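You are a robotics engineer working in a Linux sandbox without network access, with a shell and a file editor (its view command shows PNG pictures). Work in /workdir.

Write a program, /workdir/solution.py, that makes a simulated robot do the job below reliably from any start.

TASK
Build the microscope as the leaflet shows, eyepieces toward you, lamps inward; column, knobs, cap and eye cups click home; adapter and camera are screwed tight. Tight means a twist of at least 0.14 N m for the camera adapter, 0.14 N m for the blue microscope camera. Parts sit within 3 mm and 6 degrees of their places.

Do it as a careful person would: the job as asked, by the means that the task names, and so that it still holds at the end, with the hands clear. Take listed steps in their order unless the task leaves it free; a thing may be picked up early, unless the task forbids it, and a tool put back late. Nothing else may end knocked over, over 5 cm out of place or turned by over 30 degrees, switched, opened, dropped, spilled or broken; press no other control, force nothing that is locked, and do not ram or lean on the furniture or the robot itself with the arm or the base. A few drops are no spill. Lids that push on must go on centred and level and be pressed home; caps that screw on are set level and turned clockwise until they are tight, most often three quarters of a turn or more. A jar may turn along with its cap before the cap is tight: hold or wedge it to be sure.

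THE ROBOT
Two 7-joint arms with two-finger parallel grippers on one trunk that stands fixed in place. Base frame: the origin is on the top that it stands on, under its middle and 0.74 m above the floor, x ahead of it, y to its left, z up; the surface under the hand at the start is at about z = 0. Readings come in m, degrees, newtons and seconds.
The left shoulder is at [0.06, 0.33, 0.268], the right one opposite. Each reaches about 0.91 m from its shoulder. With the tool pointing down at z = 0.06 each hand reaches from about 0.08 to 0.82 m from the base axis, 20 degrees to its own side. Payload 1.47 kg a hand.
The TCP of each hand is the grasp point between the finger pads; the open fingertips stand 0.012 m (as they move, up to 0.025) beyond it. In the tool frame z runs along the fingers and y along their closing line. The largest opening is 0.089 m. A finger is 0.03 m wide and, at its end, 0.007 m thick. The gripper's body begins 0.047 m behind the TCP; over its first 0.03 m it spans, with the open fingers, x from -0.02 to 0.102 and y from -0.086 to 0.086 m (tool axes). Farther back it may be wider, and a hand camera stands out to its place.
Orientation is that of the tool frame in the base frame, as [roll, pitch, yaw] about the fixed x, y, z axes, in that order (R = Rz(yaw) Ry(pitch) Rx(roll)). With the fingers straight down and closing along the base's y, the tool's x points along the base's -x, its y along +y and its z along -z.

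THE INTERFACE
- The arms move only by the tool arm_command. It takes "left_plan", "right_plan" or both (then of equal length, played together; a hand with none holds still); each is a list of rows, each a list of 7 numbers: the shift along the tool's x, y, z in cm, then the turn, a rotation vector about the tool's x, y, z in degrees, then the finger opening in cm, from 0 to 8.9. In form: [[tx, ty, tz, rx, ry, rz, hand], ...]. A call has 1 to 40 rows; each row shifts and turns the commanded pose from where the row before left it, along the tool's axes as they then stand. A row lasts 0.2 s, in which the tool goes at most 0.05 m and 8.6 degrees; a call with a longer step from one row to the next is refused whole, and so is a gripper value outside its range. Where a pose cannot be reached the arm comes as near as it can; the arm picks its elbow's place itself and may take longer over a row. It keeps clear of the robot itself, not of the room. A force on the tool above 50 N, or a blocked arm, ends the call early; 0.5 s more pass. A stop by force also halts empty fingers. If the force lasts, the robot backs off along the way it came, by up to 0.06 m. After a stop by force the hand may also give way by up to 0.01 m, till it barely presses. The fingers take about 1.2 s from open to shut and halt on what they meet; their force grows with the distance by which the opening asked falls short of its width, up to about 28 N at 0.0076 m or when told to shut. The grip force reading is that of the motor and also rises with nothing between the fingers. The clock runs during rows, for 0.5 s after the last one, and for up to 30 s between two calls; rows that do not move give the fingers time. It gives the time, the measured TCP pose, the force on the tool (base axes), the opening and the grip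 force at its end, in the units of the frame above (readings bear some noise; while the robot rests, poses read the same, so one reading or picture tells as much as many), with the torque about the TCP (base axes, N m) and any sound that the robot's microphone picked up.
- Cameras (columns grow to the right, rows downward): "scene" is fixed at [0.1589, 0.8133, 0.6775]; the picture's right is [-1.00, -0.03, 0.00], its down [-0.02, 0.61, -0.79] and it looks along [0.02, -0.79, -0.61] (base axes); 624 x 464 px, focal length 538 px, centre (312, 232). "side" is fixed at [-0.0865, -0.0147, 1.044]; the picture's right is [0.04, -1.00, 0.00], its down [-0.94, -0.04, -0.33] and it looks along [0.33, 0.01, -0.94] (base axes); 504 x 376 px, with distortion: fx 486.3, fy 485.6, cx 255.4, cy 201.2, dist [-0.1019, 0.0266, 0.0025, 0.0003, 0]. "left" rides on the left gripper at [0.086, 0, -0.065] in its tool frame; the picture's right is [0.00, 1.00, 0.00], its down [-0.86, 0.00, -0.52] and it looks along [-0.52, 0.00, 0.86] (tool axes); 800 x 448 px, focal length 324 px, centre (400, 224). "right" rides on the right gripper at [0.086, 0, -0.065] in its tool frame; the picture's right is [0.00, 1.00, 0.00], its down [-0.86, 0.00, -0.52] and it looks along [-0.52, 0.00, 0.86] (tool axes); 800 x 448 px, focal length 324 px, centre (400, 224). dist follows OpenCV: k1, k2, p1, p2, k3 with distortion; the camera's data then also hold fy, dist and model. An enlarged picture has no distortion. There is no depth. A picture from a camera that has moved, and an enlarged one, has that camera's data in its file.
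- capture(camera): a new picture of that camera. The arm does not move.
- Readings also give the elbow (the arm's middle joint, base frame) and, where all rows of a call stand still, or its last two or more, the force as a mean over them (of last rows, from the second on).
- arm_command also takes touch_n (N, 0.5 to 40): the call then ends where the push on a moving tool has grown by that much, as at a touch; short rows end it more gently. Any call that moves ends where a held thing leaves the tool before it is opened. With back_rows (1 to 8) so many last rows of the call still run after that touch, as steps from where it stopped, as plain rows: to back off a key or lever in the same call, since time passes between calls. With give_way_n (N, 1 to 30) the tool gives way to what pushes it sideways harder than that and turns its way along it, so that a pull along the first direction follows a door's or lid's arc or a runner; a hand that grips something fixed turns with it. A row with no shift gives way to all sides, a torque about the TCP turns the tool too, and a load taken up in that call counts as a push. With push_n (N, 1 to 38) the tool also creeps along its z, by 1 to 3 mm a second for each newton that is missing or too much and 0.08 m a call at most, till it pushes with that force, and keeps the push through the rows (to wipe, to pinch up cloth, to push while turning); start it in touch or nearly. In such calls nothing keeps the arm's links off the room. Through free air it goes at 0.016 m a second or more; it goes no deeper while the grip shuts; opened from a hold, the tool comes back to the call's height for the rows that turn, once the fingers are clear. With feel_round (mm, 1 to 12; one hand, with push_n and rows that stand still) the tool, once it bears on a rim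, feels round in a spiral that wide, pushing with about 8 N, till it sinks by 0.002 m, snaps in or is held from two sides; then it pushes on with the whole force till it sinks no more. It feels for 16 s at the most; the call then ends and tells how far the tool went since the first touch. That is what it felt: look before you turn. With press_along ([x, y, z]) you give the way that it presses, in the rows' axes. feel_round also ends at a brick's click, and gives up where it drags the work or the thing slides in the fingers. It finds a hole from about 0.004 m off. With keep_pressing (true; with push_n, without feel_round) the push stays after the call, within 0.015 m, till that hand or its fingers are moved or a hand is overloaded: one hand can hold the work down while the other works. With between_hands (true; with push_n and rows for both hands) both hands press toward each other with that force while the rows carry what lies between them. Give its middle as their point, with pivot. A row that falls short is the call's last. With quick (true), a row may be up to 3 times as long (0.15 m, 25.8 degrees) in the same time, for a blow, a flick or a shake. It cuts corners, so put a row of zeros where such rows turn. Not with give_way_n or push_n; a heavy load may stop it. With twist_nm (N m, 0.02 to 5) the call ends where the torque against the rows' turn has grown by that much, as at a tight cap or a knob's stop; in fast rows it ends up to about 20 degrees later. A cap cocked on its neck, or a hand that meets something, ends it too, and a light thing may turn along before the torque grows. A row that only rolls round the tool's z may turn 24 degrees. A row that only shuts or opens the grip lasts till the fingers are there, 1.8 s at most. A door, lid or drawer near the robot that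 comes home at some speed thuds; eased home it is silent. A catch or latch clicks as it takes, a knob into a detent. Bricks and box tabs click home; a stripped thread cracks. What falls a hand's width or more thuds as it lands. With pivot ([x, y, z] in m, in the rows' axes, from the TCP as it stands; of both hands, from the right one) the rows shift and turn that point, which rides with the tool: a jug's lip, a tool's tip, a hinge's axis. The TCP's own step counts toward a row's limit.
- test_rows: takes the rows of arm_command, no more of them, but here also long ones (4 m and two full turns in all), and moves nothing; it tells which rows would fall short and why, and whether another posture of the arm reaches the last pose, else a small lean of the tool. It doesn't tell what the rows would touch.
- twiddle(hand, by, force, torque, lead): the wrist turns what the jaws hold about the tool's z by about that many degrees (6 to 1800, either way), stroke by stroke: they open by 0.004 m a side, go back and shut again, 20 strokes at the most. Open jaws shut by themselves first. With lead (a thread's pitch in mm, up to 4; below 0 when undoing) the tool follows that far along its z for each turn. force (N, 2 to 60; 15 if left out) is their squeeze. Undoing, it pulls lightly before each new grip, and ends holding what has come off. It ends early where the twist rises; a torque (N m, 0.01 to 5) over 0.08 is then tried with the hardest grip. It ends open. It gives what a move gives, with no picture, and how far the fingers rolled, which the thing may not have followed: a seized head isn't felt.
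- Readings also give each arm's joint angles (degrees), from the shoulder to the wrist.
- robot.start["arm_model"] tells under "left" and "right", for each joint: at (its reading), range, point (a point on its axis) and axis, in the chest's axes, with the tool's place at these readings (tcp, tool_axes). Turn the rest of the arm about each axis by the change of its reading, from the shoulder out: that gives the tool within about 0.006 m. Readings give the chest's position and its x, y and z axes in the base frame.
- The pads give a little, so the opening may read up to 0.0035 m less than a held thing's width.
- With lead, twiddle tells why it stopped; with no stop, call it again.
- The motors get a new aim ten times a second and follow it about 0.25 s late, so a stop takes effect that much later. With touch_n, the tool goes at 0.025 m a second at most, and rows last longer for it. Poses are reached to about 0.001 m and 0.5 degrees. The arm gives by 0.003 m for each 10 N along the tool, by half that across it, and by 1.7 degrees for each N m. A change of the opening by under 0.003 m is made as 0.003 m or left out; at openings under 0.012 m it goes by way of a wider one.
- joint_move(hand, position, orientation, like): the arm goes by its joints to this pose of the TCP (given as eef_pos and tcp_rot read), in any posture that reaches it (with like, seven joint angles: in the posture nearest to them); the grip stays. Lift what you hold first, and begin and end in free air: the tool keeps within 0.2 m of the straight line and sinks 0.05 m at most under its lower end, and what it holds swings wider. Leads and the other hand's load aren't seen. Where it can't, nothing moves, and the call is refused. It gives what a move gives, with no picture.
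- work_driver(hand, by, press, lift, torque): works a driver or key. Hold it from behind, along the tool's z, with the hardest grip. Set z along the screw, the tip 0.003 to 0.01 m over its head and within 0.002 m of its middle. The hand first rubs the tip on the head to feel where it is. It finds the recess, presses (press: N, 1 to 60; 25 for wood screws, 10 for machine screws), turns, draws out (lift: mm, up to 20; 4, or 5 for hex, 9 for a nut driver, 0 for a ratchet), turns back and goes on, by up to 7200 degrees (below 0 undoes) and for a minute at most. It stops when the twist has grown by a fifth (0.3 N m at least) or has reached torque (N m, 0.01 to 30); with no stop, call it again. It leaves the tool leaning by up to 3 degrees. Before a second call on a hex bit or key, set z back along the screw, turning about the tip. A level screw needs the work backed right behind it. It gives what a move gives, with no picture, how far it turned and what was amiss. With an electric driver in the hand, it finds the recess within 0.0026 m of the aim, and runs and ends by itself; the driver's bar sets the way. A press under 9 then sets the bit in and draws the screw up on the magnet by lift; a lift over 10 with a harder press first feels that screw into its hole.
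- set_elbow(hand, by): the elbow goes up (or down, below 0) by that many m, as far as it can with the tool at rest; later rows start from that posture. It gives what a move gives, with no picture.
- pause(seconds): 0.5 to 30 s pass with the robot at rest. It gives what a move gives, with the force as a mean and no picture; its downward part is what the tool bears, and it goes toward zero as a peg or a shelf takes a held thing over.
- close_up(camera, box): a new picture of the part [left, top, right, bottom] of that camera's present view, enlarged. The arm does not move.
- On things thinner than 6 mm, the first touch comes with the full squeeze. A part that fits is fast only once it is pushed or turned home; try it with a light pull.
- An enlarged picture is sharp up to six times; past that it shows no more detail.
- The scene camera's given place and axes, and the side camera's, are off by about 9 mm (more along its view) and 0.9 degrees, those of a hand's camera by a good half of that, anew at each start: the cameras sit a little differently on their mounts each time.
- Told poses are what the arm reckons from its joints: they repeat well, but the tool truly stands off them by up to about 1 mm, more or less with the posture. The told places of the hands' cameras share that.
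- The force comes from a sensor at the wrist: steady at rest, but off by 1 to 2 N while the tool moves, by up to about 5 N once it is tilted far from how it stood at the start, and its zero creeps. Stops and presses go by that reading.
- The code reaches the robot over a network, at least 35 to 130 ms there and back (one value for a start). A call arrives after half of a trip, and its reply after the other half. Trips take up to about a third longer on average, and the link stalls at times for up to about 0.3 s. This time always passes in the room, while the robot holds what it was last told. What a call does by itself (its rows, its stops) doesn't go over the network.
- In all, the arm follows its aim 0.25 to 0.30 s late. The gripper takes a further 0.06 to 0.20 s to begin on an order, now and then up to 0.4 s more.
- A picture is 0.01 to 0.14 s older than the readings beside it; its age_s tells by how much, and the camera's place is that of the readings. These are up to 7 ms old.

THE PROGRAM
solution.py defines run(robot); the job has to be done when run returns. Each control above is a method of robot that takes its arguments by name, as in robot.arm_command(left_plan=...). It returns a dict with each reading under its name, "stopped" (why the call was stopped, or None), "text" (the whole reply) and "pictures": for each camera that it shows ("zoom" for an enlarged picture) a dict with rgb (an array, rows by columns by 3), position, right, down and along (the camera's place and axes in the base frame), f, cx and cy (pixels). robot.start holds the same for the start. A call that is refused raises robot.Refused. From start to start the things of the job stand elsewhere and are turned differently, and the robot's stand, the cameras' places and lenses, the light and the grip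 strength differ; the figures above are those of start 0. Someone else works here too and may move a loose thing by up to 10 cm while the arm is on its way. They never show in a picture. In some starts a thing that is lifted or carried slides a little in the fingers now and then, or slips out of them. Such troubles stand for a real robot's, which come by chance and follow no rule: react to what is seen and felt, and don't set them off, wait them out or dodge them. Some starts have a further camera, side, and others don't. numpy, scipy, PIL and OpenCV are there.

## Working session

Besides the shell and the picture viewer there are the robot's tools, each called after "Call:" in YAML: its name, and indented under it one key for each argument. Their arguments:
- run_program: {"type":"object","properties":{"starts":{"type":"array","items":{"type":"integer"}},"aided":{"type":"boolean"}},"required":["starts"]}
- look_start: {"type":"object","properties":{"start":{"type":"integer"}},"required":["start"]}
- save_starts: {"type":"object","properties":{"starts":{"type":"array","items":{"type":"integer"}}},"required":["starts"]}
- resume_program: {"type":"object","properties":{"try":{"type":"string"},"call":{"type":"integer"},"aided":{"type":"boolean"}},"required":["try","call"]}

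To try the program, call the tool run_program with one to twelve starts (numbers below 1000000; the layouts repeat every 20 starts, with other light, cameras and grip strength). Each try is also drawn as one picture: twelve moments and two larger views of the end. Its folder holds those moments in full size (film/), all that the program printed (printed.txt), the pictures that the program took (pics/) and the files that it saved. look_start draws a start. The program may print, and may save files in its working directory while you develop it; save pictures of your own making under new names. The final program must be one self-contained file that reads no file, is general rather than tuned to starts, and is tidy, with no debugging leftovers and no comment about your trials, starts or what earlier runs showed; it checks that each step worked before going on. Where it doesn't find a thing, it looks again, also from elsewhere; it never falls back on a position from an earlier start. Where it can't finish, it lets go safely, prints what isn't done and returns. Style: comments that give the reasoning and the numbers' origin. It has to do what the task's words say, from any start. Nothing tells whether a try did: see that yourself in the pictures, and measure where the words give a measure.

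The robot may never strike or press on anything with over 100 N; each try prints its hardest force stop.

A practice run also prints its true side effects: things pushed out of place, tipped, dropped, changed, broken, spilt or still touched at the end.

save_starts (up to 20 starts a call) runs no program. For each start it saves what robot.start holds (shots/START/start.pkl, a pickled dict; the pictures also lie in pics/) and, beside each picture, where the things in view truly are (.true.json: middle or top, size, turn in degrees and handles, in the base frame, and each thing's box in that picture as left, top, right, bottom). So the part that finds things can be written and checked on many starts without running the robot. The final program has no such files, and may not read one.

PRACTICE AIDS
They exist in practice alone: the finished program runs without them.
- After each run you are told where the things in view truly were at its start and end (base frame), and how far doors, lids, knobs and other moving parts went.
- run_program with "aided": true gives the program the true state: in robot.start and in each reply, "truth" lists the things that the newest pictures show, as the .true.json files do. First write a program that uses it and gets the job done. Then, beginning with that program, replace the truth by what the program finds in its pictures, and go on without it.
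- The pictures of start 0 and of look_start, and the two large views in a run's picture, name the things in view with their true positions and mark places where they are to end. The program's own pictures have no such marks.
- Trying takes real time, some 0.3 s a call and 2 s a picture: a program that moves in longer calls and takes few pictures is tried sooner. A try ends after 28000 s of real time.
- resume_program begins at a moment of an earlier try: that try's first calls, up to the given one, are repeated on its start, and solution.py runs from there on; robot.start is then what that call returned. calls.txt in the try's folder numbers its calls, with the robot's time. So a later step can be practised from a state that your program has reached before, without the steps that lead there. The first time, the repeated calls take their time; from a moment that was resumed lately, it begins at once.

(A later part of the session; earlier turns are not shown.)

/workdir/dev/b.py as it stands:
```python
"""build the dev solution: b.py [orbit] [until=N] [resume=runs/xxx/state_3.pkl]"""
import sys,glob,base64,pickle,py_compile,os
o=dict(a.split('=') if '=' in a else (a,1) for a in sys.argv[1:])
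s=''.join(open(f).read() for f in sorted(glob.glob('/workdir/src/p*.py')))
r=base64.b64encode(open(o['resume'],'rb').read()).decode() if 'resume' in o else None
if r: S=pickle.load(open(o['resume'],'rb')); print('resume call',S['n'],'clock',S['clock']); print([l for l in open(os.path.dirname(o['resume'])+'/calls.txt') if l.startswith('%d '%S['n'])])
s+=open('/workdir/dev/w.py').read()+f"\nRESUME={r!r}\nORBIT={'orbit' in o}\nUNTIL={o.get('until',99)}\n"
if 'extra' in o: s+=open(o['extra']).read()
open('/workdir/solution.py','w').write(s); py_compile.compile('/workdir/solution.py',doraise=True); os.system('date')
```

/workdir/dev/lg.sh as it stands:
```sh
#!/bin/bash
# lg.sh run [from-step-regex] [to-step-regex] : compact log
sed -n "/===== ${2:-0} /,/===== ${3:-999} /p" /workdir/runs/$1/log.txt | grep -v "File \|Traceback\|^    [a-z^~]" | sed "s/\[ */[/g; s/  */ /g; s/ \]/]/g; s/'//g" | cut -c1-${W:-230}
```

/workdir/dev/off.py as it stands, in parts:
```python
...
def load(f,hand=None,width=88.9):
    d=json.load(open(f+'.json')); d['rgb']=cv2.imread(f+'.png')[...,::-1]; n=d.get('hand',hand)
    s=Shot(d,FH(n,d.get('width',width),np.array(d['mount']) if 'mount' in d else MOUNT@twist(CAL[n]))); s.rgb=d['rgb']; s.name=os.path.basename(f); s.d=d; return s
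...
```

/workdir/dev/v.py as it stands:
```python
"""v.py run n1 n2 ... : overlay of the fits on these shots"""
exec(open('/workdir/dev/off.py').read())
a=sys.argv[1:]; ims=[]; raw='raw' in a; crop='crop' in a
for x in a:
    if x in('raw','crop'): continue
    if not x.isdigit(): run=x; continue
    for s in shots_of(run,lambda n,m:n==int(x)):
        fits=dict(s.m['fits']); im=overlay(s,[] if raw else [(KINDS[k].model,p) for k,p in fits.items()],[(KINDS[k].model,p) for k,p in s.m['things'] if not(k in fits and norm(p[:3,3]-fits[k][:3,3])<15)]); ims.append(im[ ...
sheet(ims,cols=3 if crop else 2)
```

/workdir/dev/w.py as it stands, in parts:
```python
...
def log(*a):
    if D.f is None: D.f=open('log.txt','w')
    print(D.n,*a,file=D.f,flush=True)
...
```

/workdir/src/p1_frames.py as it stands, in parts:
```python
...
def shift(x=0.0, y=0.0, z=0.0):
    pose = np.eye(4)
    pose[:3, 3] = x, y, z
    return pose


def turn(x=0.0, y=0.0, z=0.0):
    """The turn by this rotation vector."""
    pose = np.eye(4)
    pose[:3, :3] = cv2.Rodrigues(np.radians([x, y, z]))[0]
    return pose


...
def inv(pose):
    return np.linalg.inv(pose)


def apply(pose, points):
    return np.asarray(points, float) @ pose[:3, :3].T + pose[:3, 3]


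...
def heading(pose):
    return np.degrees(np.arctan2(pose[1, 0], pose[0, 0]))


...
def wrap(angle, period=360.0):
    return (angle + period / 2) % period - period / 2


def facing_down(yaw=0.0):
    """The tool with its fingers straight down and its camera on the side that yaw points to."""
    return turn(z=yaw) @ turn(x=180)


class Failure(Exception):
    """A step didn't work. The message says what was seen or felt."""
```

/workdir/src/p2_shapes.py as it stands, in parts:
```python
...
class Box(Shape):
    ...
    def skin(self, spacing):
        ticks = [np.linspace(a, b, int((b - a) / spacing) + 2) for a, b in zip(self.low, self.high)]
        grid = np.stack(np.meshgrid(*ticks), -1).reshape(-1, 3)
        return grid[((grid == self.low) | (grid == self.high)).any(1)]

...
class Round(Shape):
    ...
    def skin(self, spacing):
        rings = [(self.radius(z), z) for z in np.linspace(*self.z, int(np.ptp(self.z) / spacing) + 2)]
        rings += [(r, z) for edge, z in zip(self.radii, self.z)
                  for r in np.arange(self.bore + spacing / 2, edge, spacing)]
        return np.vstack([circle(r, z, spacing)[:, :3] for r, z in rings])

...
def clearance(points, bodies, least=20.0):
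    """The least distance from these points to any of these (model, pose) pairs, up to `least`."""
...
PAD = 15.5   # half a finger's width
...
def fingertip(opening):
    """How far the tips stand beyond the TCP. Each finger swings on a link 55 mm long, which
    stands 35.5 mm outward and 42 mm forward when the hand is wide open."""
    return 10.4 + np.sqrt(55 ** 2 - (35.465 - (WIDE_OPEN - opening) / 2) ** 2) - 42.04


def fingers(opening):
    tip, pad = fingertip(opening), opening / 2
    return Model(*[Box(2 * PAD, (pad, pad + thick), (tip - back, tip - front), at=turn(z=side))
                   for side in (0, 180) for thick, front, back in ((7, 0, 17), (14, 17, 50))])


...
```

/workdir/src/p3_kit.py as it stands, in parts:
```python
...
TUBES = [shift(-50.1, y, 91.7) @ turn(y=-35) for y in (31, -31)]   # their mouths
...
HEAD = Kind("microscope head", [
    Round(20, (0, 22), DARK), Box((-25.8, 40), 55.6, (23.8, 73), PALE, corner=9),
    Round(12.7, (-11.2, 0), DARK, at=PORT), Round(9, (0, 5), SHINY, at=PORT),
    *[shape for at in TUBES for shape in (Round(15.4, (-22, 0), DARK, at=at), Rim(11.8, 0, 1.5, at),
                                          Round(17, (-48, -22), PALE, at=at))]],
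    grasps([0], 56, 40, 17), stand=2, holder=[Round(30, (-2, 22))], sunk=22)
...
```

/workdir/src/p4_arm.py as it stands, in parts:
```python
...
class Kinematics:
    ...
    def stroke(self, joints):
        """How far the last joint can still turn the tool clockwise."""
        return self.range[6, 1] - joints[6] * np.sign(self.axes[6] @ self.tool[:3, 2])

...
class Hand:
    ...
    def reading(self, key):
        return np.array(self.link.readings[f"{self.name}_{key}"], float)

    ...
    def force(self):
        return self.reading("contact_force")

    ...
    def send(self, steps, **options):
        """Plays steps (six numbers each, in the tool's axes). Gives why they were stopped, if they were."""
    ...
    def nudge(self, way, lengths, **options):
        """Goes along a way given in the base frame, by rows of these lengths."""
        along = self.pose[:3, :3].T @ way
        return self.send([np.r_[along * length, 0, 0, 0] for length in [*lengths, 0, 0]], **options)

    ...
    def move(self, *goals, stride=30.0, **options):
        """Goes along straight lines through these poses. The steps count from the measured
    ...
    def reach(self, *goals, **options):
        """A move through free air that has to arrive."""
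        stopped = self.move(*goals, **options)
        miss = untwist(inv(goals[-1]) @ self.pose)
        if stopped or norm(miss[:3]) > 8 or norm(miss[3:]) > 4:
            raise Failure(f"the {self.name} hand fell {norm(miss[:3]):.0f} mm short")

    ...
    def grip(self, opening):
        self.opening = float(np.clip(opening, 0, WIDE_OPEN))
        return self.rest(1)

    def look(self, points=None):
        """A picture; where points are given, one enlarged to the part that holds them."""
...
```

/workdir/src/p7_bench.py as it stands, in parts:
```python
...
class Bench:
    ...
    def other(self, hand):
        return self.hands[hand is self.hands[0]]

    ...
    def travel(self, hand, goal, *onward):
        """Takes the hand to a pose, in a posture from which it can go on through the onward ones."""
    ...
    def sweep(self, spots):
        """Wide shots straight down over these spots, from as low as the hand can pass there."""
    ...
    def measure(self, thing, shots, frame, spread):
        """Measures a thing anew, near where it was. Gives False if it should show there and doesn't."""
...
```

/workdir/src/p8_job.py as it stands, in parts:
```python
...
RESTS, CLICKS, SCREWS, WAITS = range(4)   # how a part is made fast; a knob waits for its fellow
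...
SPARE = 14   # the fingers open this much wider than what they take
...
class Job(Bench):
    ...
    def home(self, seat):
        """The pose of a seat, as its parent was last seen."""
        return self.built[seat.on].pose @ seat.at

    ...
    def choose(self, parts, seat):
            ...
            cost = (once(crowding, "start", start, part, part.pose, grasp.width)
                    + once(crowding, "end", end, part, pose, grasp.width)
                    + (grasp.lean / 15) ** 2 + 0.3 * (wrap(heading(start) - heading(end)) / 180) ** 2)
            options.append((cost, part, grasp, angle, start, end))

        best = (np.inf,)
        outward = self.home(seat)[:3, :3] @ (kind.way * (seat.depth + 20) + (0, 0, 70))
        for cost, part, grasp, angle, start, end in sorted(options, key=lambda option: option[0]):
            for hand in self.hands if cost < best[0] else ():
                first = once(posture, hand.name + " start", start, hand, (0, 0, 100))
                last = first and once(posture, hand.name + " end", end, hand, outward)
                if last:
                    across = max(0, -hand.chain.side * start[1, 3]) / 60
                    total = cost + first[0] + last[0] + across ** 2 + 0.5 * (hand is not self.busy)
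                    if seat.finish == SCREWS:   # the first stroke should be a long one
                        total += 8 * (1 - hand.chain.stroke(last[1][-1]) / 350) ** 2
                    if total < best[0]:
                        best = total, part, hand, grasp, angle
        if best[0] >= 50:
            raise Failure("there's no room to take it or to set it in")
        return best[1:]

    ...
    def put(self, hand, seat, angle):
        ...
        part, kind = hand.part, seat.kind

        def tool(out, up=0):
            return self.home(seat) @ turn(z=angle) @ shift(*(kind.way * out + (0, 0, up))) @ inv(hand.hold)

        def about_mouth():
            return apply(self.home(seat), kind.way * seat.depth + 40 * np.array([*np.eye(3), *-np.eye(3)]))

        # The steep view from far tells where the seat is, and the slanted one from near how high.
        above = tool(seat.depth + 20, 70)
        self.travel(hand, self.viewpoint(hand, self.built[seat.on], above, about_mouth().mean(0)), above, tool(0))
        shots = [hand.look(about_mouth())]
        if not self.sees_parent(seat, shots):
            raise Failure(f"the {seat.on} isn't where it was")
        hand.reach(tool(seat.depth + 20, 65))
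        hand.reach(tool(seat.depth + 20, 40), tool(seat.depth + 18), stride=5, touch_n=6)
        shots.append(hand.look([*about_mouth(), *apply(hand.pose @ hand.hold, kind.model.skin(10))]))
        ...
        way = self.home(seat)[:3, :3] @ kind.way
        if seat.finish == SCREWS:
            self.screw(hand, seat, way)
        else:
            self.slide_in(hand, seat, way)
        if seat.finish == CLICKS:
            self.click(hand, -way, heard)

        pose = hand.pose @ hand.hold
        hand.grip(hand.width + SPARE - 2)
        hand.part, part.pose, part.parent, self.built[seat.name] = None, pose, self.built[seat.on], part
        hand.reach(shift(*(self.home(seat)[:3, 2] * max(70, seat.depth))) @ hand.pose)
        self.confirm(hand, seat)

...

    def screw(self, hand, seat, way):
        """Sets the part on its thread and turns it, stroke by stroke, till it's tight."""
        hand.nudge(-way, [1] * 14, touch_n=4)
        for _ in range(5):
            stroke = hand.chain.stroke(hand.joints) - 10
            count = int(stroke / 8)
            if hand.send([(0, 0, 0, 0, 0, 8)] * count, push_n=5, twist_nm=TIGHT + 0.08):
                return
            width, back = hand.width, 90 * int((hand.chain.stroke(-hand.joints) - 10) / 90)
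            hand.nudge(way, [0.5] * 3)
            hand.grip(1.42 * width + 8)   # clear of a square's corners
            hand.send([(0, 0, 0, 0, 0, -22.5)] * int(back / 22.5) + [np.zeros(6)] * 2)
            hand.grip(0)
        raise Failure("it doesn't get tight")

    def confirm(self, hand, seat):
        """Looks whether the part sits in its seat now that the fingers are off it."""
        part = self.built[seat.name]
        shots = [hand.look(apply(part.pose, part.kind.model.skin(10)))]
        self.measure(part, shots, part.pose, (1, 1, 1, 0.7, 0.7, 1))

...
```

```bash
cd /workdir; python3 - <<'E'
p='/workdir/src/p8_job.py'; s=open(p).read()
old=s[s.index('    def screw('):s.index('    def confirm(')]
new='''    def wedge(self, hand):
        """Stands shut fingers beside the left tube, where that belongs. The head sits loose in the
        objective and would turn along with a screw. The hand lies nearly level, under the other's sweep."""
        head, objective = self.built["head"], self.built["objective"]

        def tool(back):
            square = head.pose @ turn(z=-heading(inv(objective.pose) @ head.pose))
            pose = (square @ shift(*apply(TUBES[0], (0, 15.4, -7))) @ facing_down(75) @ turn(y=-78)
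                    @ shift(PAD, 0, -fingertip(0)))
            return pose @ shift(z=clearance(apply(pose, fingers(0).skin(2)), [(HEAD.model, square)]) - back)

        hand.grip(0)
        self.travel(hand, tool(50), tool(0))
        shots = [hand.look(apply(head.pose, HEAD.model.skin(10)))]
        self.measure(head, shots, head.pose, (1.5, 1.5, 1.5, 0.5, 0.5, 3))
        hand.reach(tool(12), stride=5, touch_n=3)
        hand.move(tool(-0.3), stride=1.5, touch_n=3)

    def screw(self, hand, seat, way):
        """Sets the part on its thread and turns it, stroke by stroke, till it's tight."""
        hand.nudge(-way, [1] * 14, touch_n=2.5)
        start = hand.pose
        for _ in range(8):
            rows = int((hand.chain.stroke(hand.joints) - 15) / 4)
            if hand.send([(0, 0, 0, 0, 0, 4)] * rows, push_n=2, twist_nm=0.08):
                break
            rolled, width = heading(inv(start) @ hand.pose), hand.width
            back = 90 * int((hand.chain.stroke(-hand.joints) - 10) / 90)
            hand.grip(1.3 * width + 8)   # clear of a square's corners
            hand.send([(0, 0, 0, 0, 0, -22.5)] * int(back / 22.5) + [np.zeros(6)] * 2)
            hand.reach(start @ turn(z=rolled - back))
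            hand.grip(0)
        else:
            raise Failure("it doesn't get tight")
        for _ in range(14):
            hand.send([(0, 0, 0, 0, 0, 1)] * 2)
            log('LEFT', self.other(hand).force)
            if abs(hand.reading("moment")[2]) > 0.2: break
        hand.send([(0, 0, 0, 0, 0, 1)] * 20, twist_nm=0.02)

'''
s=s.replace(old,new)
s=s.replace('''        # The steep view from far tells''','''        if seat.finish == SCREWS:
            self.wedge(self.other(hand))
        # The steep view from far tells''')
old=s[s.index("        pose = hand.pose @ hand.hold\n        hand.grip(hand.width + SPARE"):s.index("        self.confirm(hand, seat)")]
new='''        # A part that is the same again after a turn is noted as if it stood like its seat.
        pose = hand.pose @ hand.hold
        turned = heading(inv(self.home(seat)) @ pose)
        pose = pose @ turn(z=(wrap(turned, kind.repeat) if kind.repeat else 0) - turned)
        if seat.finish == SCREWS:
            pose[:3, 3] = self.home(seat)[:3, 3]
        hand.grip(hand.width + SPARE - 2)
        hand.part, part.pose, part.parent, self.built[seat.name] = None, pose, self.built[seat.on], part
        hand.reach(shift(*(self.home(seat)[:3, 2] * max(70, seat.depth))) @ hand.pose)
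        if seat.finish == SCREWS:
            self.other(hand).reach(self.other(hand).pose @ shift(z=-50))
'''
s=s.replace(old,new)
s=s.replace("for hand in self.hands if cost < best[0] else ():","for hand in self.hands[seat.finish == SCREWS:] if cost < best[0] else ():")
open(p,'w').write(s)
E
python3 dev/b.py; python3 dev/mock.py 0 | tail -2; python3 - <<'E'
import pickle,numpy as np
S=pickle.load(open('/workdir/runs/020_start0/state_13.pkl','rb'))
for k,i in S['built'].items(): p=S['things'][i][0]; print(k,p[:3,3].round(1),np.degrees(np.arctan2(p[1,0],p[0,0])).round(1),np.degrees(p[:2,2]).round(1))
E
python3 dev/b.py resume=runs/020_start0/state_13.pkl
```

```text
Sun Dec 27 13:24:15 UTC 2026
done ['snap', 'snap', 'snap', 'snap']
1035.400000000001 398
base [261.3  89.9  24.6] -0.2 [0.  0.1]
stage plate [261.2  90.2  24.6] -0.4 [-0.8  0.7]
right clip [298.1  56.3  24.3] -35.3 [-0.1  0.5]
left clip [298.8 123.7  25.4] 35.0 [-0.8  0.7]
column [374.1  89.   25.5] 0.4 [0.1 0.1]
spacer [374.2  89.9  51.2] 0.5 [ 0.1 -0.1]
focus arm [374.3  89.5  93. ] 0.7 [-0.4  0.1]
left knob [343.7 117.6 114.1] 89.9 [-0.6 -0.4]
right knob [344.8  61.2 114.6] -90.0 [-0.4  0.9]
column cap [374.3  89.3 195.1] 0.3 [0.1 0.9]
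left lamp [255.9 158.   24.9] 89.4 [ 0.3 -0.6]
right lamp [255.4  22.5  24.7] -90.2 [0.1 1.1]
objective [260.7  88.3  93.4] 0.7 [0.  0.2]
head [260.8  88.4 123.6] 1.2 [-0.5  0.1]
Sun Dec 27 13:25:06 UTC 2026
resume call 348 clock 713.0
['348 713.1 s close_up\n']
```

Call:
resume_program:
  try: "020_start0"
  call: 348

```text
start 0: the program ran to its end; ended at 1045 s after 122 calls; force stops 0; side effects: ms eyepiece0 is still touched; picture: runs/022_start0/film.png
truly, at the start (base frame, m): stage plate middle [0.199, 0.269, 0.009], turned -99.0 degrees; stage clip middle [0.203, 0.335, 0.019], turned -90.0 degrees; stage clip middle [0.203, 0.39, 0.019], turned -90.0 degrees; spot lamp middle [0.272, -0.158, 0.045], turned -90.0 degrees; spot lamp middle [0.272, -0.224, 0.045], turned -90.0 degrees; height spacer middle [0.272, 0.239, 0.025], turned -91.0 degrees; focus arm middle [0.34, 0.314, 0.026], turned -90.0 degrees; objective lens middle [0.381, -0.056, 0.03], turned -87.0 degrees; microscope head middle [0.379, -0.178, 0.056], turned -90.0 degrees; eyepiece middle [0.198, -0.148, 0.03], turned -90.0 degrees; eyepiece middle [0.198, -0.214, 0.03], turned -90.0 degrees; microscope column middle [0.37, 0.402, 0.093], turned -90.0 degrees; focus knob middle [0.19, -0.075, 0.021], turned 0.0 degrees; focus knob middle [0.256, -0.065, 0.021], turned 0.0 degrees; column cap middle [0.348, 0.223, 0.011], turned -83.0 degrees; rubber eye cup middle [0.209, -0.273, 0.013], turned -88.0 degrees
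truly, at the end (base frame, m): stage plate middle [0.26, 0.09, 0.029], turned -100.0 degrees; stage clip middle [0.288, 0.117, 0.038], turned -55.0 degrees; stage clip middle [0.288, 0.063, 0.038], turned -125.0 degrees; spot lamp middle [0.254, 0.148, 0.065], turned -90.0 degrees; spot lamp middle [0.254, 0.031, 0.065], turned 90.0 degrees; height spacer middle [0.372, 0.09, 0.071], turned -90.0 degrees; focus arm middle [0.308, 0.089, 0.112], turned -90.0 degrees; objective lens middle [0.258, 0.089, 0.116], turned -93.0 degrees; microscope head middle [0.244, 0.089, 0.169], turned -91.0 degrees; eyepiece middle [0.141, 0.117, 0.307], turned -88.0 degrees; eyepiece middle [0.198, -0.214, 0.03], turned -90.0 degrees; microscope column middle [0.371, 0.089, 0.114], turned -90.0 degrees; focus knob middle [0.341, 0.058, 0.113], turned -180.0 degrees; focus knob middle [0.341, 0.121, 0.113], turned 180.0 degrees; column cap middle [0.368, 0.089, 0.202], turned -90.0 degrees; rubber eye cup middle [0.209, -0.273, 0.013], turned -88.0 degrees
FAILED left eyepiece Failure("the head isn't where it was")
```

```bash
cd /workdir; W=200 bash dev/lg.sh 022_start0 13 15 | sed -n '/^35[6-9]/,$p' | sed 's/q \[[^]]*\]//' | head -120
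```

```text
356 r 1 t729 p [316. -83. 34.2] y-180 F [-0.1 0.1 0.5] M [-0.01, 0.0, 0.01] w30.1 
357 r 4 {touch_n: 25} t730 p [315.8 -83.2 42.1] y-180 F [-0.2 0. -0.3] M [0.01, -0.02, 0.0] w30.1 
358 l 1 t732 p [300.1 620.1 350.] y50 F [0.7 -0.3 -0.1] M [0.05, 0.09, 0.01] w0.0 
359 l swing t734 p [232.4 206.5 209.1] y73 F [0.3 0.2 -0.4] M [-0.06, 0.03, -0.02] w0.0  
360 SEE microscope head [360] True met [0.73, 0.48, 0.52, 0.73, 0.7] moved [-0.6 0.4 -0.5 0.2 -0.1 -0.2] at [260.3 88.8 123.1 0.1 -0.6 1.1]
361 l 10 {touch_n: 3} t737 p [221.3 171.6 201.2] y73 F [0.7 0.1 -0.3] M [-0.06, 0.04, -0.09] w0.0 
362 l 11 {touch_n: 3} t740 p [219.3 159.9 198.6] y75 F [0.2 0.5 -0.3] M [-0.03, 0.03, -0.02] w0.0 
363 r 5 t742 p [315.8 -82.8 122.7] y-180 F [0.1 0. -0.4] M [0.0, 0.02, 0.01] w30.1 
364 r swing t744 p [280.1 89.4 333.2] y-149 F [0. -0.1 -0.2] M [0.03, 0.0, 0.01] w30.1  
365 SEE microscope head [365] True met [0.87] moved [0.7 -0.1 -0.5 -0.4 -0. 0.1] at [261.1 88. 122.6 -0.3 -0.6 1.2]
366 r 3 t746 p [281.2 89.5 327.2] y-149 F [0.1 0. -0.4] M [0.01, 0.02, 0.01] w30.1 
367 r 17 {touch_n: 6} t750 p [280.3 88.7 258.9] y-149 F [0. 0. -0.5] M [0.0, 0.0, 0.02] w30.1 
368 SEE microscope head [365, 368] True met [0.81, 0.52, 0.39, 0.34, 0.33] moved [0.4 -0. 0.2 -0.2 1.1 0.1] at [259.8 87.6 123.2 -0.5 0.5 1.3]
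368 HOLD 368 [0.92, 0.92, 0.48, 0.41] moved [-0.4 0. 0. 0.1 -0.3 0.]
369 r 5 {touch_n: 5} t752 p [282.3 89. 252.2] y-148 F [-0.1 0.1 -0.5] M [0.0, -0.01, 0.01] w30.1 
370 r 6 {touch_n: 5} t754 p [282.3 88.9 245.8] y-149 F [0.1 0.1 -0.2] M [-0.01, 0.02, 0.02] w30.1 
371 r 16 {touch_n: 2.5} t756 p [281.9 89.2 240.3] y-149 F [-1.3 -0.7 0.] M [-0.02, -0.05, 0.0] w29.7 [TOUCH]
372 r 40 {push_n: 2, twist_nm: 0.08} t770 p [282.5 89.2 239.7] y51 F [0.4 0. 0.2] M [0.03, -0.03, 0.03] w29.7  
373 r 37 {push_n: 2, twist_nm: 0.08} t780 p [282. 89.1 239.2] y-97 F [-0.4 -0.9 0.4] M [0.08, -0.12, 0.03] w29.7  
374 r 1 t782 p [282.4 88.8 238.] y-97 F [-0.1 -0.2 -0.2] M [0.04, 0.0, 0.01] w46.9 
375 r 14 t785 p [281.9 89. 239.] y173 F [0. -0.2 -0.2] M [0.02, 0.0, 0.01] w46.9 
376 r 3 t786 p [282. 89.2 239.8] y173 F [0. -0.2 -0.4] M [0.03, 0.01, 0.0] w46.9 
377 r 1 t788 p [282. 89.2 239.8] y173 F [0.1 -0.2 0.] M [0.01, 0.02, -0.01] w29.7 
378 r 40 {push_n: 2, twist_nm: 0.08} t800 p [282.2 89.7 239.5] y13 F [-0.4 -0.2 2.8] M [0.27, 0.19, 0.04] w29.7  
379 r 27 {push_n: 2, twist_nm: 0.08} t806 p [282.5 89.6 239.5] y-95 F [1.4 -1.1 2.8] M [0.03, -0.2, 0.04] w29.7  
380 r 1 t808 p [281.9 89.3 238.5] y-95 F [0.2 0. 0.] M [0.0, 0.02, 0.01] w46.9 
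381 r 14 t811 p [281.9 89.4 238.2] y175 F [0.2 -0.2 0.1] M [0.03, 0.04, 0.01] w46.5 
382 r 3 t812 p [282. 89.3 240.4] y175 F [0.3 -0.2 -0.1] M [0.03, 0.04, 0.01] w46.9 
383 r 1 t814 p [282.1 89.2 240.3] y175 F [0.3 -0.7 0.1] M [0.04, 0.04, 0.03] w29.7 
384 r 40 {push_n: 2, twist_nm: 0.08} t822 p [282.1 89.6 240.] y15 F [-0.2 -1. 2.1] M [0.21, 0.04, 0.05] w29.7  
385 r 28 {push_n: 2, twist_nm: 0.08} t829 p [282.4 89.2 239.9] y-97 F [0.6 -1.3 3.] M [0.08, -0.26, 0.05] w29.7  
386 r 1 t830 p [282.2 89.2 239.] y-97 F [-0.1 -0.3 0.2] M [0.04, -0.01, 0.01] w46.5 
387 r 14 t834 p [281.9 89. 238.9] y173 F [0.1 -0.3 0.] M [0.05, 0.03, 0.01] w46.5 
388 r 3 t835 p [281.8 89. 240.9] y173 F [0.2 -0.4 0.] M [0.05, 0.04, 0.01] w46.5 
389 r 1 t837 p [281.8 89. 240.9] y173 F [0. -0.6 0.2] M [0.04, 0.03, 0.03] w29.7 
390 r 40 {push_n: 2, twist_nm: 0.08} t846 p [281.9 89.5 240.5] y13 F [0.1 -0.2 0.6] M [0.26, -0.02, 0.03] w29.7  
391 r 27 {push_n: 2, twist_nm: 0.08} t849 p [282.6 89.6 240.1] y-42 F [0.9 0.1 0.3] M [0.25, -0.09, -0.04] w29.7  [stopped in row 16 (right hand): the torque grew by the amount
392 r 2 t850 p [282.2 89.8 240.2] y-44 F [-0.5 -0.4 0.5] M [0.2, 0.03, 0.06] w29.7 
392 LEFT [0.4 0. -0.4]
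393 r 2 t852 p [281.9 89.5 239.9] y-46 F [-1.1 -1.3 0.5] M [0.1, -0.01, 0.13] w29.7 
393 LEFT [0.8 0.9 -0.6]
394 r 2 t852 p [281.8 89.4 239.9] y-48 F [-0.7 -1.5 0.] M [0.11, -0.01, 0.15] w29.7 
394 LEFT [1.1 0.9 -0.5]
395 r 2 t854 p [281.8 89.4 240.] y-50 F [-0.6 -1.1 0.] M [0.21, -0.04, 0.17] w29.7 
395 LEFT [1.2 1.7 -0.4]
396 r 2 t855 p [281.9 89.3 239.9] y-52 F [-0.4 -0.6 0.] M [0.19, -0.19, 0.2] w29.7 
396 LEFT [1.7 1.8 0.1]
397 r 2 t856 p [282. 89.1 239.9] y-54 F [-1.7 -2.1 0.8] M [0.08, -0.05, 0.22] w29.7 
397 LEFT [1.2 1.9 0.1]
398 r 20 {twist_nm: 0.02} t857 p [282. 88.9 239.9] y-55 F [-0.2 -0.7 0.2] M [0.1, -0.04, 0.01] w29.7 [stopped in row 3 (right hand): the torque grew by the amount asked; the commanded pose is now the 
399 r 1 t858 p [282. 89. 239.9] y-55 F [0. -0.2 0.1] M [0.04, 0.0, 0.01] w41.3 
400 r 5 t860 p [282.7 89.6 309.8] y-55 F [0. -0.3 0.2] M [0.05, -0.01, 0.0] w41.3 
401 l 4 t862 p [232. 207.9 209.5] y75 F [0.4 -0.5 -0.8] M [-0.09, 0.04, -0.08] w0.0 
402 SEE camera adapter [402] True met [0.93] moved [-1. 0.7 0.3 -1.1 -0.9 -0.] at [281.2 89.5 207.5 -0. -0.5 1.3]
402 ===== 14 camera real 428
402 CHOSE right lean 0 w 42 yaw -93 turn 270 0.3s
403 l swing t864 p [300.2 620.2 349.8] y50 F [0.2 -0.1 0.] M [0.04, 0.04, 0.01] w0.0  
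404 r 1 t865 p [282.5 89.7 309.6] y-55 F [0. -0.2 0.] M [0.04, 0.0, 0.01] w56.3 
405 r swing t868 p [337.9 -264.2 112.9] y-93 F [-0.2 0.1 0.] M [-0.01, -0.03, 0.01] w56.3  
406 SEE microscope camera [406] True met [0.89] moved [1.6 0.1 -0.9 0. -0. -0.2] at [339. -264.2 3.9 0. 0. -3.6]
407 r 17 {touch_n: 6} t872 p [339.1 -264.1 42.5] y-94 F [-0.1 -0.3 0.1] M [0.05, 0.0, 0.02] w56.3 
408 SEE microscope camera [408] True met [0.84, 0.57, 0.82, 0.84, 0.7] moved [0.3 0.4 0.2 -0. 0. -0.4] at [339.3 -263.8 4. 0. 0. -4.]
408 SEE microscope camera [406, 408] True met [0.84, 0.62, 0.64, 0.57, 0.68] moved [-0.2 -0.5 0.2 0. -0. 0.4] at [339. -264.3 4.3 0. -0. -3.6]
409 r 1 t875 p [339.2 -264.1 42.6] y-94 F [0. -0.3 0.4] M [0.03, 0.01, 0.01] w42.0 
410 r 4 {touch_n: 25} t876 p [339.4 -264.2 50.1] y-94 F [0.1 -0.2 -1.1] M [0.03, 0.01, 0.01] w42.0 
411 l 1 t877 p [300.5 619.8 349.9] y50 F [0.3 -0.3 0.] M [0.06, 0.05, 0.01] w0.0 
412 l swing t879 p [232.5 206.2 208.6] y77 F [0.4 -0.5 -0.4] M [-0.02, 0.03, -0.07] w0.0  
413 SEE microscope head [413] True met [0.74, 0.4, 0.6, 0.67, 0.63] moved [0.7 1.1 0.2 -0.2 -1. 1.] at [260.5 88.7 123.3 -0.7 -0.5 2.3]
414 l 10 {touch_n: 3} t882 p [222.9 172.7 199.8] y73 F [0.4 0. -0.1] M [-0.01, 0.03, -0.05] w0.0 
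415 l 11 {touch_n: 3} t885 p [219.7 160.5 197.6] y73 F [0.4 -0.1 -0.4] M [-0.05, 0.03, -0.06] w0.0 
416 r 4 t887 p [338.7 -264.3 89.9] y-94 F [-0.1 -0.2 -1.] M [0.04, 0.0, 0.01] w42.0 
417 r swing t892 p [277.6 91.8 368.8] y-178 F [0.2 -0.1 -1.] M [0.03, 0.02, 0.02] w42.0  
418 SEE camera adapter [418] True met [0.9] moved [1.2 -2.2 -0.2 0.4 0.7 0.] at [281.3 89.2 207.8 0.3 -0.7 2.3]
419 r 3 t894 p [279.8 88.7 363.1] y-177 F [-0.1 -0.3 -0.8] M [0.04, -0.01, 0.02] w42.0 
420 r 17 {touch_n: 6} t898 p [279.2 88.8 295.2] y-178 F [0. -0.2 -0.8] M [0.03, 0.01, 0.03] w42.0 
421 SEE camera adapter [418, 421] True met [0.76, 0.36, 0.51, 0.22, 0.22] moved [0.1 -0. 0.8 0.1 0. 0.] at [281.4 89.3 208.6 0.4 -0.7 2.3]
421 HOLD 421 [1.0, 1.0, 0.43, 0.29] moved [-0.3 0. -0.1 -0. 0. -0.]
422 r 5 {touch_n: 5} t900 p [280.1 88.9 289.] y-178 F [-0.2 -0.1 -0.9] M [0.02, -0.02, 0.02] w42.0 
423 r 6 {touch_n: 5} t902 p [280.5 88.8 282.2] y-177 F [0.1 -0.2 -0.9] M [0.04, 0.02, 0.02] w42.0 
424 r 16 {touch_n: 2.5} t905 p [280.9 88.9 274.7] y-177 F [0.6 -0.1 0.9] M [-0.08, 0.07, 0.02] w42.0 [TOUCH]
425 r 40 {push_n: 2, twist_nm: 0.08} t916 p [281.1 89.5 271.] y23 F [-0.3 0.1 0.5] M [0.06, -0.06, 0.05] w42.0  
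426 r 30 {push_n: 2, twist_nm: 0.08} t923 p [281.4 89.2 271.] y-97 F [1.2 0.6 0.5] M [0.05, 0.03, 0.03] w42.0  
427 r 1 t924 p [280.9 89. 270.4] y-97 F [0.2 -0.3 0.] M [0.06, 0.03, 0.02] w61.9 
428 r 14 t928 p [280.7 89.2 270.2] y173 F [0. -0.2 0.1] M [0.03, -0.01, 0.02] w61.9 
429 r 3 t929 p [280.4 89. 274.3] y172 F [0.1 -0.2 0.] M [0.04, 0.02, 0.01] w61.9 
430 r 1 t931 p [281.2 89. 275.6] y172 F [-0.2 1. 2.8] M [0.05, 0.02, 0.0] w42.0 
431 r 40 {push_n: 2, twist_nm: 0.08} t943 p [281.5 89. 275.3] y13 F [2.6 -0.7 2.5] M [0.09, -0.05, 0.04] w42.0  
432 r 27 {push_n: 2, twist_nm: 0.08} t950 p [281.1 88.7 274.9] y-95 F [0.1 -0.8 2.4] M [0.07, 0.07, 0.05] w42.0  
433 r 1 t951 p [281. 88.3 274.2] y-95 F [0. -0.4 0.1] M [0.07, 0.0, 0.01] w61.9 
434 r 14 t954 p [281.1 88.4 273.9] y175 F [-0.1 -0.4 0.2] M [0.06, -0.01, 0.02] w61.9 
435 r 3 t956 p [280.7 88.5 275.1] y175 F [-0.3 -0.4 0.2] M [0.06, -0.04, 0.01] w61.9 
436 r 1 t958 p [280.7 89. 275.1] y175 F [-0.3 -0.4 0.5] M [0.05, -0.03, 0.02] w42.0 
437 r 40 {push_n: 2, twist_nm: 0.08} t969 p [281.2 89.3 274.6] y15 F [0. -0.8 2.8] M [0.09, 0.02, 0.04] w42.0  
438 r 28 {push_n: 2, twist_nm: 0.08} t976 p [281.1 89.3 274.3] y-97 F [-0.4 -0.9 2.7] M [0.09, 0.01, 0.03] w42.0  
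439 r 1 t977 p [281.2 89.4 273.3] y-97 F [-0.3 -0.5 0.] M [0.07, -0.04, 0.02] w61.9 
440 r 14 t980 p [281. 89.2 273.3] y173 F [-0.2 -0.4 0.2] M [0.07, -0.03, 0.01] w61.9 
441 r 3 t982 p [280.8 89.1 274.5] y173 F [-0.3 -0.4 0.1] M [0.06, -0.05, 0.02] w61.9 
442 r 1 t984 p [280.8 89.2 274.5] y173 F [-0.3 -0.2 0.1] M [0.04, -0.04, 0.01] w42.0 
443 r 40 {push_n: 2, twist_nm: 0.08} t997 p [281.1 89.1 274.2] y13 F [0.6 1.5 0.5] M [0.42, -0.05, 0.04] w42.0  
444 r 27 {push_n: 2, twist_nm: 0.08} t1002 p [280.1 89.2 272.] y-69 F [-1.6 0.2 0.5] M [0.12, 0.0, -0.07] w42.0  [heard: pop, stopped in row 22 (right hand): the torque grew b
445 r 2 t1003 p [279.7 89.3 272.] y-71 F [-1.3 -0.6 0.7] M [0.1, -0.07, 0.11] w42.0 
445 LEFT [0.6 0.6 -0.5]
446 r 2 t1004 p [279.6 89.2 272.] y-73 F [-1.7 -0.9 0.5] M [0.05, -0.11, 0.14] w42.0 
446 LEFT [0.7 1. -0.4]
447 r 2 t1005 p [279.6 89.2 272.] y-75 F [-1.4 -1. 0.1] M [0.07, -0.03, 0.18] w42.0 
447 LEFT [1.4 1.2 -0.7]
448 r 2 t1006 p [279.7 89. 272.] y-77 F [-2. -1.2 0.5] M [0.09, -0.02, 0.18] w42.0 
448 LEFT [1.6 1.5 -0.4]
449 r 2 t1007 p [279.7 88.8 272.] y-79 F [-1.5 -1.3 0.3] M [0.09, -0.06, 0.2] w42.0 
449 LEFT [1.7 1.5 -0.8]
450 r 2 t1008 p [280. 88.7 272.] y-81 F [-1.6 -1.3 0.4] M [0.08, -0.08, 0.22] w42.0 
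450 LEFT [1.7 2. -0.2]
451 r 20 {twist_nm: 0.02} t1010 p [279.8 88.7 272.] y-83 F [-1.4 -0.3 0.3] M [0.04, -0.07, 0.01] w42.0 [stopped in row 4 (right hand): the torque grew by the amount asked; the commanded pose is now th
452 r 1 t1011 p [279.9 88.7 272.1] y-83 F [-0.4 -0.3 0.] M [0.06, -0.05, 0.01] w53.9 
453 r 5 t1013 p [278.5 87.9 341.7] y-83 F [-0.2 -0.3 0.2] M [0.06, -0.03, 0.02] w53.9 
454 l 4 t1014 p [231.9 209.3 207.8] y73 F [0. -0.5 -0.1] M [0.01, -0.01, -0.01] w0.0 
455 SEE microscope camera [455] True met [0.75, 0.5, 0.93] moved [-6. 1.2 -4. -0.9 -0.4 -0.1] at [275.1 89.6 230.5 -0.9 -0.9 6.4]
455 ===== 15 left eyepiece real 805
```

```bash
cd /workdir; grep "touch_n': 25\|=====" runs/020_start0/log.txt | sed 's/  */ /g' | cut -c1-120; W=200 bash dev/lg.sh 020_start0 11 13 | grep -v "SEE\|CHOSE" | sed 's/q \[[^]]*\]//' | sed -n '/^32[0-7]\|^34[0-7]/p'; W=220 bash dev/lg.sh 022_start0 15 | sed 's/q \[[^]]*\]//'; python3 dev/v.py 022_start0 360 402 455 469
```

```text
153 ===== 5 focus arm real 0
161 l 4 {'touch_n': 25} t350 p [368.9 313.7 54.5] y-180 F [ 0.5 0. -3.2] M [0.0, 0.08, 0.01] w53.9 
175 ===== 6 left knob real 123
184 r 6 {'touch_n': 25} t406 p [256.8 -77. 54.9] y-91 F [ 0. 0.3 -0.6] M [-0.05, 0.0, 0.0] w33.3 
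196 ===== 7 right knob real 209
207 l 6 {'touch_n': 25} t449 p [190.7 -62.7 54. ] y88 F [ 0.3 -0.1 0.1] M [0.02, 0.04, 0.0] w33.6 
241 ===== 8 column cap real 367
250 l 4 {'touch_n': 25} t525 p [348. 222.3 36.8] y97 F [ 0.5 0. -0.2] M [0.0, 0.07, 0.01] w28.0 
266 ===== 9 left lamp real 468
274 r 9 {'touch_n': 25} t573 p [ 272.9 -155.3 108.2] y90 F [-0.3 0.5 -0.2] M [-0.07, -0.04, 0.01] w19.6 
287 ===== 10 right lamp real 554
294 r 9 {'touch_n': 25} t609 p [ 272.4 -220.9 107.8] y90 F [-0.3 0.4 -0.1] M [-0.04, -0.05, 0.01] w19.6 
306 ===== 11 objective real 627
315 r 4 {'touch_n': 25} t650 p [381.7 -56.1 74.5] y-60 F [-0.2 0.3 -1.1] M [-0.04, -0.03, 0.0] w58.1 
328 ===== 12 head real 686
336 r 9 {'touch_n': 25} t692 p [ 406.9 -178.6 94. ] y-0 F [-0.1 0.1 -5.2] M [-0.01, -0.11, 0.01] w56.0 
348 ===== 13 camera adapter real 734
356 r 4 {'touch_n': 25} t732 p [316.4 -82.9 41.7] y-180 F [-0.2 -0.1 -0.3] M [0.02, -0.03, 0.01] w30.1 
384 ===== 14 camera real 914
391 r 4 {'touch_n': 25} t818 p [ 339.2 -263.9 50.4] y-94 F [ 0.2 -0.1 -1. ] M [0.02, 0.05, 0.01] w42.0 
 D.step=seat.name; save(J,i); log('=====',i,seat.name,'real %.0f'%(time.time()-t0)); J.do(seat)
320 r 3 t657 p [258.9 89.1 281.2] y-59 F [-0.2 0.2 -1.] M [-0.02, -0.02, 0.01] w58.1 
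321 r 16 {touch_n: 6} t661 p [260.5 87.7 214.1] y-59 F [-0.2 0.3 -0.9] M [-0.03, -0.03, 0.01] w58.1 
322 HOLD 322 [0.88, 0.89, 0.59, 0.35] moved [0.1 -0.1 -0.3 -0.1 -0.2 0.]
323 r 5 {touch_n: 5} t664 p [260.1 88. 206.6] y-59 F [-0.2 0.2 -1.] M [-0.03, -0.03, 0.02] w58.1 
324 r 6 {touch_n: 5} t666 p [260.9 87.9 199.8] y-59 F [-0.3 0.3 -1.] M [-0.04, -0.04, 0.01] w58.1 
324 out 43.3 off [0.1 -0.3 43.3]
325 r 30 {touch_n: 8} t672 p [261.5 89. 155.5] y-59 F [-0.4 0. 1.] M [0.0, -0.08, 0.01] w58.1 [TOUCH]
325 out -1.0 off [0.9 1.3 -1.]
326 r 1 t674 p [261.4 89. 155.4] y-59 F [-0.4 0.2 0.2] M [-0.04, -0.06, 0.02] w70.3 
327 r 5 t676 p [260.4 88.7 225.2] y-59 F [-0.3 0.1 0.1] M [-0.01, -0.04, 0.01] w70.3 
340 r 3 t697 p [277.7 88.7 290.4] y1 F [-0.3 0.4 -4.9] M [-0.05, -0.14, 0.01] w56.0 
341 r 17 {touch_n: 6} t701 p [277.6 88.6 222.4] y0 F [0. 0.3 -5.] M [-0.04, -0.1, 0.02] w56.0 
342 HOLD 342 [0.76, 0.81, 0.5, 0.33] moved [0.2 -0. -0.1 0. 0.1 -0.]
343 r 5 {touch_n: 5} t703 p [277.3 88.4 215.2] y1 F [0.1 0. -5.1] M [0.01, -0.07, 0.02] w56.0 
344 r 6 {touch_n: 5} t705 p [277.5 89.1 208.4] y1 F [0. 0.1 -5.2] M [0.0, -0.08, 0.02] w56.0 
344 out 25.7 off [-0.3 0.1 25.7]
345 r 24 {touch_n: 8} t710 p [277.7 88.7 183.7] y1 F [1.7 0.3 -4.5] M [0.02, -0.25, 0.02] w56.0 [TOUCH]
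345 out 0.9 off [0.3 -0.2 0.9]
346 r 1 t711 p [277.6 89.6 183.6] y1 F [-0.1 0.1 -0.2] M [-0.01, 0.0, 0.01] w67.5 
347 r 5 t713 p [276.8 89.3 253.7] y1 F [0. -0.1 -0.1] M [0.01, 0.0, 0.0] w67.5 
455 ===== 15 left eyepiece real 805
455 CHOSE left lean 0 w 30 yaw -180 turn 0 1.7s
456 r swing t1020 p [430.3 -359.7 400.9] y0 F [-0.2 -0.4 -0.1] M [0.07, -0.03, 0.01] w53.9  
457 l 1 t1022 p [231.9 209.3 207.7] y73 F [0.3 -0.1 -0.3] M [-0.03, 0.01, -0.05] w43.7 
458 l 5 t1025 p [231.8 208.8 288.3] y73 F [0.2 0. -0.3] M [-0.02, 0.03, -0.02] w43.7 
459 l swing t1027 p [214.9 30.3 367.4] y-50 F [0. -0.2 -0.3] M [0.03, 0.03, -0.01] w43.7  
460 l swing t1030 p [197.7 -148.7 123.5] y180 F [0.3 0.2 0.1] M [-0.01, 0.05, 0.01] w43.7  
461 SEE eyepiece [461] True met [0.94] moved [-0.1 -0.4 -0.8 -0. 0.4 0.] at [197.5 -148.4 6.1 -0. 0.4 0.]
462 l 17 {touch_n: 6} t1034 p [197.1 -147.7 53.7] y180 F [0.2 0. 0.3] M [0.01, 0.02, 0.01] w43.7 
463 SEE eyepiece [463] True met [0.98] moved [0.2 0.3 -0.7 -0.1 -0.1 0.] at [197.7 -148.1 5.4 -0.1 0.2 0.]
463 SEE eyepiece [461, 463] True met [0.96] moved [0.9 -0.1 -0.4 0. -0.3 0.] at [198.5 -148.2 5. -0.1 -0. 0.1]
464 l 4 t1036 p [199.4 -148.4 51.9] y180 F [0.3 -0.2 0.3] M [0.04, 0.06, 0.02] w43.7 
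465 l 1 t1037 p [199.3 -148.4 52.] y180 F [0.3 0.2 0.6] M [-0.01, 0.05, 0.02] w30.1 
466 l 9 {touch_n: 25} t1040 p [199.5 -148.5 79.7] y180 F [0.2 -0.1 -0.7] M [0.02, 0.04, 0.0] w30.1 
467 l 4 t1042 p [198.5 -148.4 119.9] y180 F [0.1 0. -0.4] M [0.02, 0.01, 0.0] w30.1 
468 l swing t1043 p [164.5 -16. 326.4] y174 F [0.2 -0.1 -0.3] M [0.02, 0.05, 0.01] w30.1  
469 l swing t1045 p [129.7 117.3 325.4] y-177 F [-0.1 -0.3 0.2] M [0.04, 0.05, 0.01] w30.1  
470 SEE microscope head [470] False met [0.27, 0.26, 0.37, 0.2, 0.3] moved [0. 0. -0. 0. -0. -0.] at [260.5 88.7 123.3 -0.7 -0.5 2.3]
 D.step=seat.name; save(J,i); log(=====,i,seat.name,real %.0f%(time.time()-t0)); J.do(seat)
 ~~~~^^^^^^
<run_path>.Failure: the head isnt where it was
```

```bash
cd /workdir; cat > dev/x6.py <<'E'
def do(self,seat):
    h=self.hands[1]; head=self.built['head']; cap=self.built['column cap']
    h.grip(0)
    def tip(p,yaw=0): return shift(*p)@facing_down(yaw)@shift(z=-fingertip(0))
    def ramp(way,n=30):
        s=len(self.link.sounds)
        h.nudge(way,[1]*25,touch_n=1.5)
        for i in range(n):
            h.nudge(way,[.5])
            if len(self.link.sounds)>s or abs(h.force@way)>26: break
        h.nudge(-way,[2]*8)
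    def repress():
        log('REPRESS'); h.reach(shift(z=60)@h.pose); p=apply(cap.pose,(0,0,13.7))
        h.reach(shift(0,0,h.pose[2,3]-tip(p)[2,3])@tip(p),tip(p+(0,0,10)))
        s=len(self.link.sounds); h.nudge(np.array([0,0,-1.]),[1]*15,touch_n=3)
        for f in(6,10,14,18,22,28,34):
            h.nudge(np.array([0,0,-1.]),[.5]*int(2*(3+.45*f)),touch_n=f)
            if len(self.link.sounds)>s: break
        h.reach(shift(z=80)@h.pose)
    p=apply(head.pose,(21.8,0,89.2))
    log('DOWN'); h.reach(tip(p+(0,0,40))); h.reach(tip(p+(0,0,8))); ramp(np.array([0,0,-1.])); repress()
    log('FORWARD'); p=apply(head.pose,(40+PAD+8,0,66)); h.reach(shift(0,0,h.pose[2,3]-tip(p)[2,3])@tip(p),tip(p)); ramp(np.array([-1.,0,0]),14); repress()
    log('SIDE'); p=apply(cap.pose,(0,-19-7-8,5)); h.reach(shift(0,0,h.pose[2,3]-tip(p)[2,3])@tip(p),tip(p)); ramp(np.array([0,1.,0]),12); repress()
    log('BACK'); p=apply(cap.pose,(-14-PAD-8,0,5)); h.reach(shift(0,0,h.pose[2,3]-tip(p)[2,3])@tip(p),tip(p)); ramp(np.array([1.,0,0]),8)
    raise Failure('end')
Job.do=do
E
python3 dev/b.py resume=runs/020_start0/state_13.pkl extra=dev/x6.py
```

```text
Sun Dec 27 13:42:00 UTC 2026
resume call 348 clock 713.0
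['348 713.1 s close_up\n']
```

Call:
resume_program:
  try: "020_start0"
  call: 348

```text
start 0: the program ran to its end; ended at 782 s after 34 calls; force stops 0; side effects: none; picture: runs/023_start0/film.png
truly, at the start (base frame, m): stage plate middle [0.199, 0.269, 0.009], turned -99.0 degrees; stage clip middle [0.203, 0.335, 0.019], turned -90.0 degrees; stage clip middle [0.203, 0.39, 0.019], turned -90.0 degrees; spot lamp middle [0.272, -0.158, 0.045], turned -90.0 degrees; spot lamp middle [0.272, -0.224, 0.045], turned -90.0 degrees; height spacer middle [0.272, 0.239, 0.025], turned -91.0 degrees; focus arm middle [0.34, 0.314, 0.026], turned -90.0 degrees; objective lens middle [0.381, -0.056, 0.03], turned -87.0 degrees; microscope head middle [0.379, -0.178, 0.056], turned -90.0 degrees; eyepiece middle [0.198, -0.148, 0.03], turned -90.0 degrees; eyepiece middle [0.198, -0.214, 0.03], turned -90.0 degrees; microscope column middle [0.37, 0.402, 0.093], turned -90.0 degrees; focus knob middle [0.19, -0.075, 0.021], turned 0.0 degrees; focus knob middle [0.256, -0.065, 0.021], turned 0.0 degrees; column cap middle [0.348, 0.223, 0.011], turned -83.0 degrees; rubber eye cup middle [0.209, -0.273, 0.013], turned -88.0 degrees
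truly, at the end (base frame, m): stage plate middle [0.26, 0.09, 0.029], turned -100.0 degrees; stage clip middle [0.288, 0.118, 0.038], turned -55.0 degrees; stage clip middle [0.288, 0.063, 0.038], turned -126.0 degrees; spot lamp middle [0.254, 0.148, 0.065], turned -90.0 degrees; spot lamp middle [0.254, 0.033, 0.065], turned 90.0 degrees; height spacer middle [0.373, 0.09, 0.071], turned -90.0 degrees; focus arm middle [0.31, 0.09, 0.113], turned -90.0 degrees; objective lens middle [0.26, 0.09, 0.119], turned -90.0 degrees; microscope head middle [0.25, 0.084, 0.173], turned -57.0 degrees; eyepiece middle [0.198, -0.148, 0.03], turned -90.0 degrees; eyepiece middle [0.198, -0.214, 0.03], turned -90.0 degrees; microscope column middle [0.373, 0.09, 0.113], turned -90.0 degrees; focus knob middle [0.343, 0.059, 0.114], turned -180.0 degrees; focus knob middle [0.343, 0.122, 0.114], turned 180.0 degrees; column cap middle [0.373, 0.09, 0.201], turned -90.0 degrees; rubber eye cup middle [0.209, -0.273, 0.013], turned -88.0 degrees
FAILED camera adapter Failure('the right hand fell 16 mm short')
```

```bash
cd /workdir; W=200 bash dev/lg.sh 023_start0 13 | sed 's/ M \[[^]]*\] w0.0//; s/ t[0-9]* p/ /; s/ y-\?[01] / /' | cut -c1-100
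```

```text
348 ===== 13 camera adapter real 0
349 r 1  [276.8 89.2 253.7] F [-0.1 0. -0.1] 
349 DOWN
350 r 3  [282.4 88.5 275.4] F [-0.1 -0.1 0.] 
351 r 4  [281.3 88.8 243.4] F [-0.3 0.1 -0.1] 
352 r 27 {touch_n: 1.5}  [281.7 89.5 237.5] F [-0.3 -0.4 0.8] [TOUCH]
353 r 3  [281.7 89.5 237.5] F [-0.2 0. 0.4] 
354 r 3  [281.8 89.6 237.4] F [-0.2 0.2 2.6] 
355 r 3  [281.8 89.6 237.4] F [-0.3 0.1 2.7] 
356 r 3  [281.7 89.7 237.4] F [-0.8 -0.7 4.5] 
357 r 3  [281.8 89.8 237.4] F [-0.7 -0.6 4.4] 
358 r 3  [281.8 89.9 237.4] F [-1.2 -1.5 6.] 
359 r 3  [281.8 90. 237.4] F [-1.1 -1.2 6.] 
360 r 3  [281.7 89.8 237.3] F [-1.1 -0.5 7.1] 
361 r 3  [281.8 89.8 237.3] F [-1.1 -0.6 7.] 
362 r 3  [281.8 90.3 237.6] F [-1.4 -2.4 9.] 
363 r 3  [281.7 90.2 237.6] F [-1.7 -1.2 8.8] 
364 r 3  [281.8 90.2 237.6] F [-1.7 -1.7 10.2] 
365 r 3  [281.8 90.3 237.6] F [-1.7 -1.6 10.2] 
366 r 3  [281.8 90.4 237.5] F [-1.9 -2. 11.8] 
367 r 3  [281.8 90.4 237.5] F [-1.9 -1.9 11.5] 
368 r 3  [282. 90.6 237.5] F [-2.2 -2.4 13.4] 
369 r 3  [282. 90.7 237.5] F [-2.2 -2.5 13.3] 
370 r 3  [281.2 91.4 235.] F [-2.8 0.1 10.6] 
371 r 3  [282.5 90.8 234.4] F [-0.4 0. 10.3] [heard: pop]
372 r 10  [281.2 88.9 243.8] F [-0.1 0. 0.1] 
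372 REPRESS
373 r 4  [282.2 88.9 304.3] F [-0.2 0. -0.1] 
374 r 9  [373.1 89.2 240.7] F [0. -0.1 0.] 
375 r 17 {touch_n: 3}  [373.3 89.6 234.4] F [0. 0.1 0.5] [TOUCH]
376 r 13 {touch_n: 6}  [373.4 89.7 234.3] F [-0.6 0.1 0.7] [TOUCH]
377 r 17 {touch_n: 10}  [373.7 90.1 234.2] F [-0.4 -0.1 0.5] [TOUCH]
378 r 20 {touch_n: 14}  [374.8 91.7 233.6] F [-2.1 -2.1 13.] 
379 r 24 {touch_n: 18}  [378.3 92. 233.2] F [1.5 -0.8 5.4] [TOUCH]
380 r 27 {touch_n: 22}  [381.2 92.8 233.2] F [-0.9 0.3 1.5] [TOUCH]
381 r 33 {touch_n: 28}  [384. 93.2 232.6] F [-2.8 -5.6 22.6] [heard: snap]
382 r 5  [381.6 93. 296.8] F [-0.1 -0.2 0.] 
 D.step=seat.name; save(J,i); log(=====,i,seat.name,real %.0f%(time.time()-t0)); J.do(seat)
 ~~~~^^^^^^
 ~~~~~~~^^
<run_path>.Failure: the right hand fell 16 mm short
```

```bash
cd /workdir; python3 dev/v.py 022_start0 360 402 455 470
```

```text
(no output)
```

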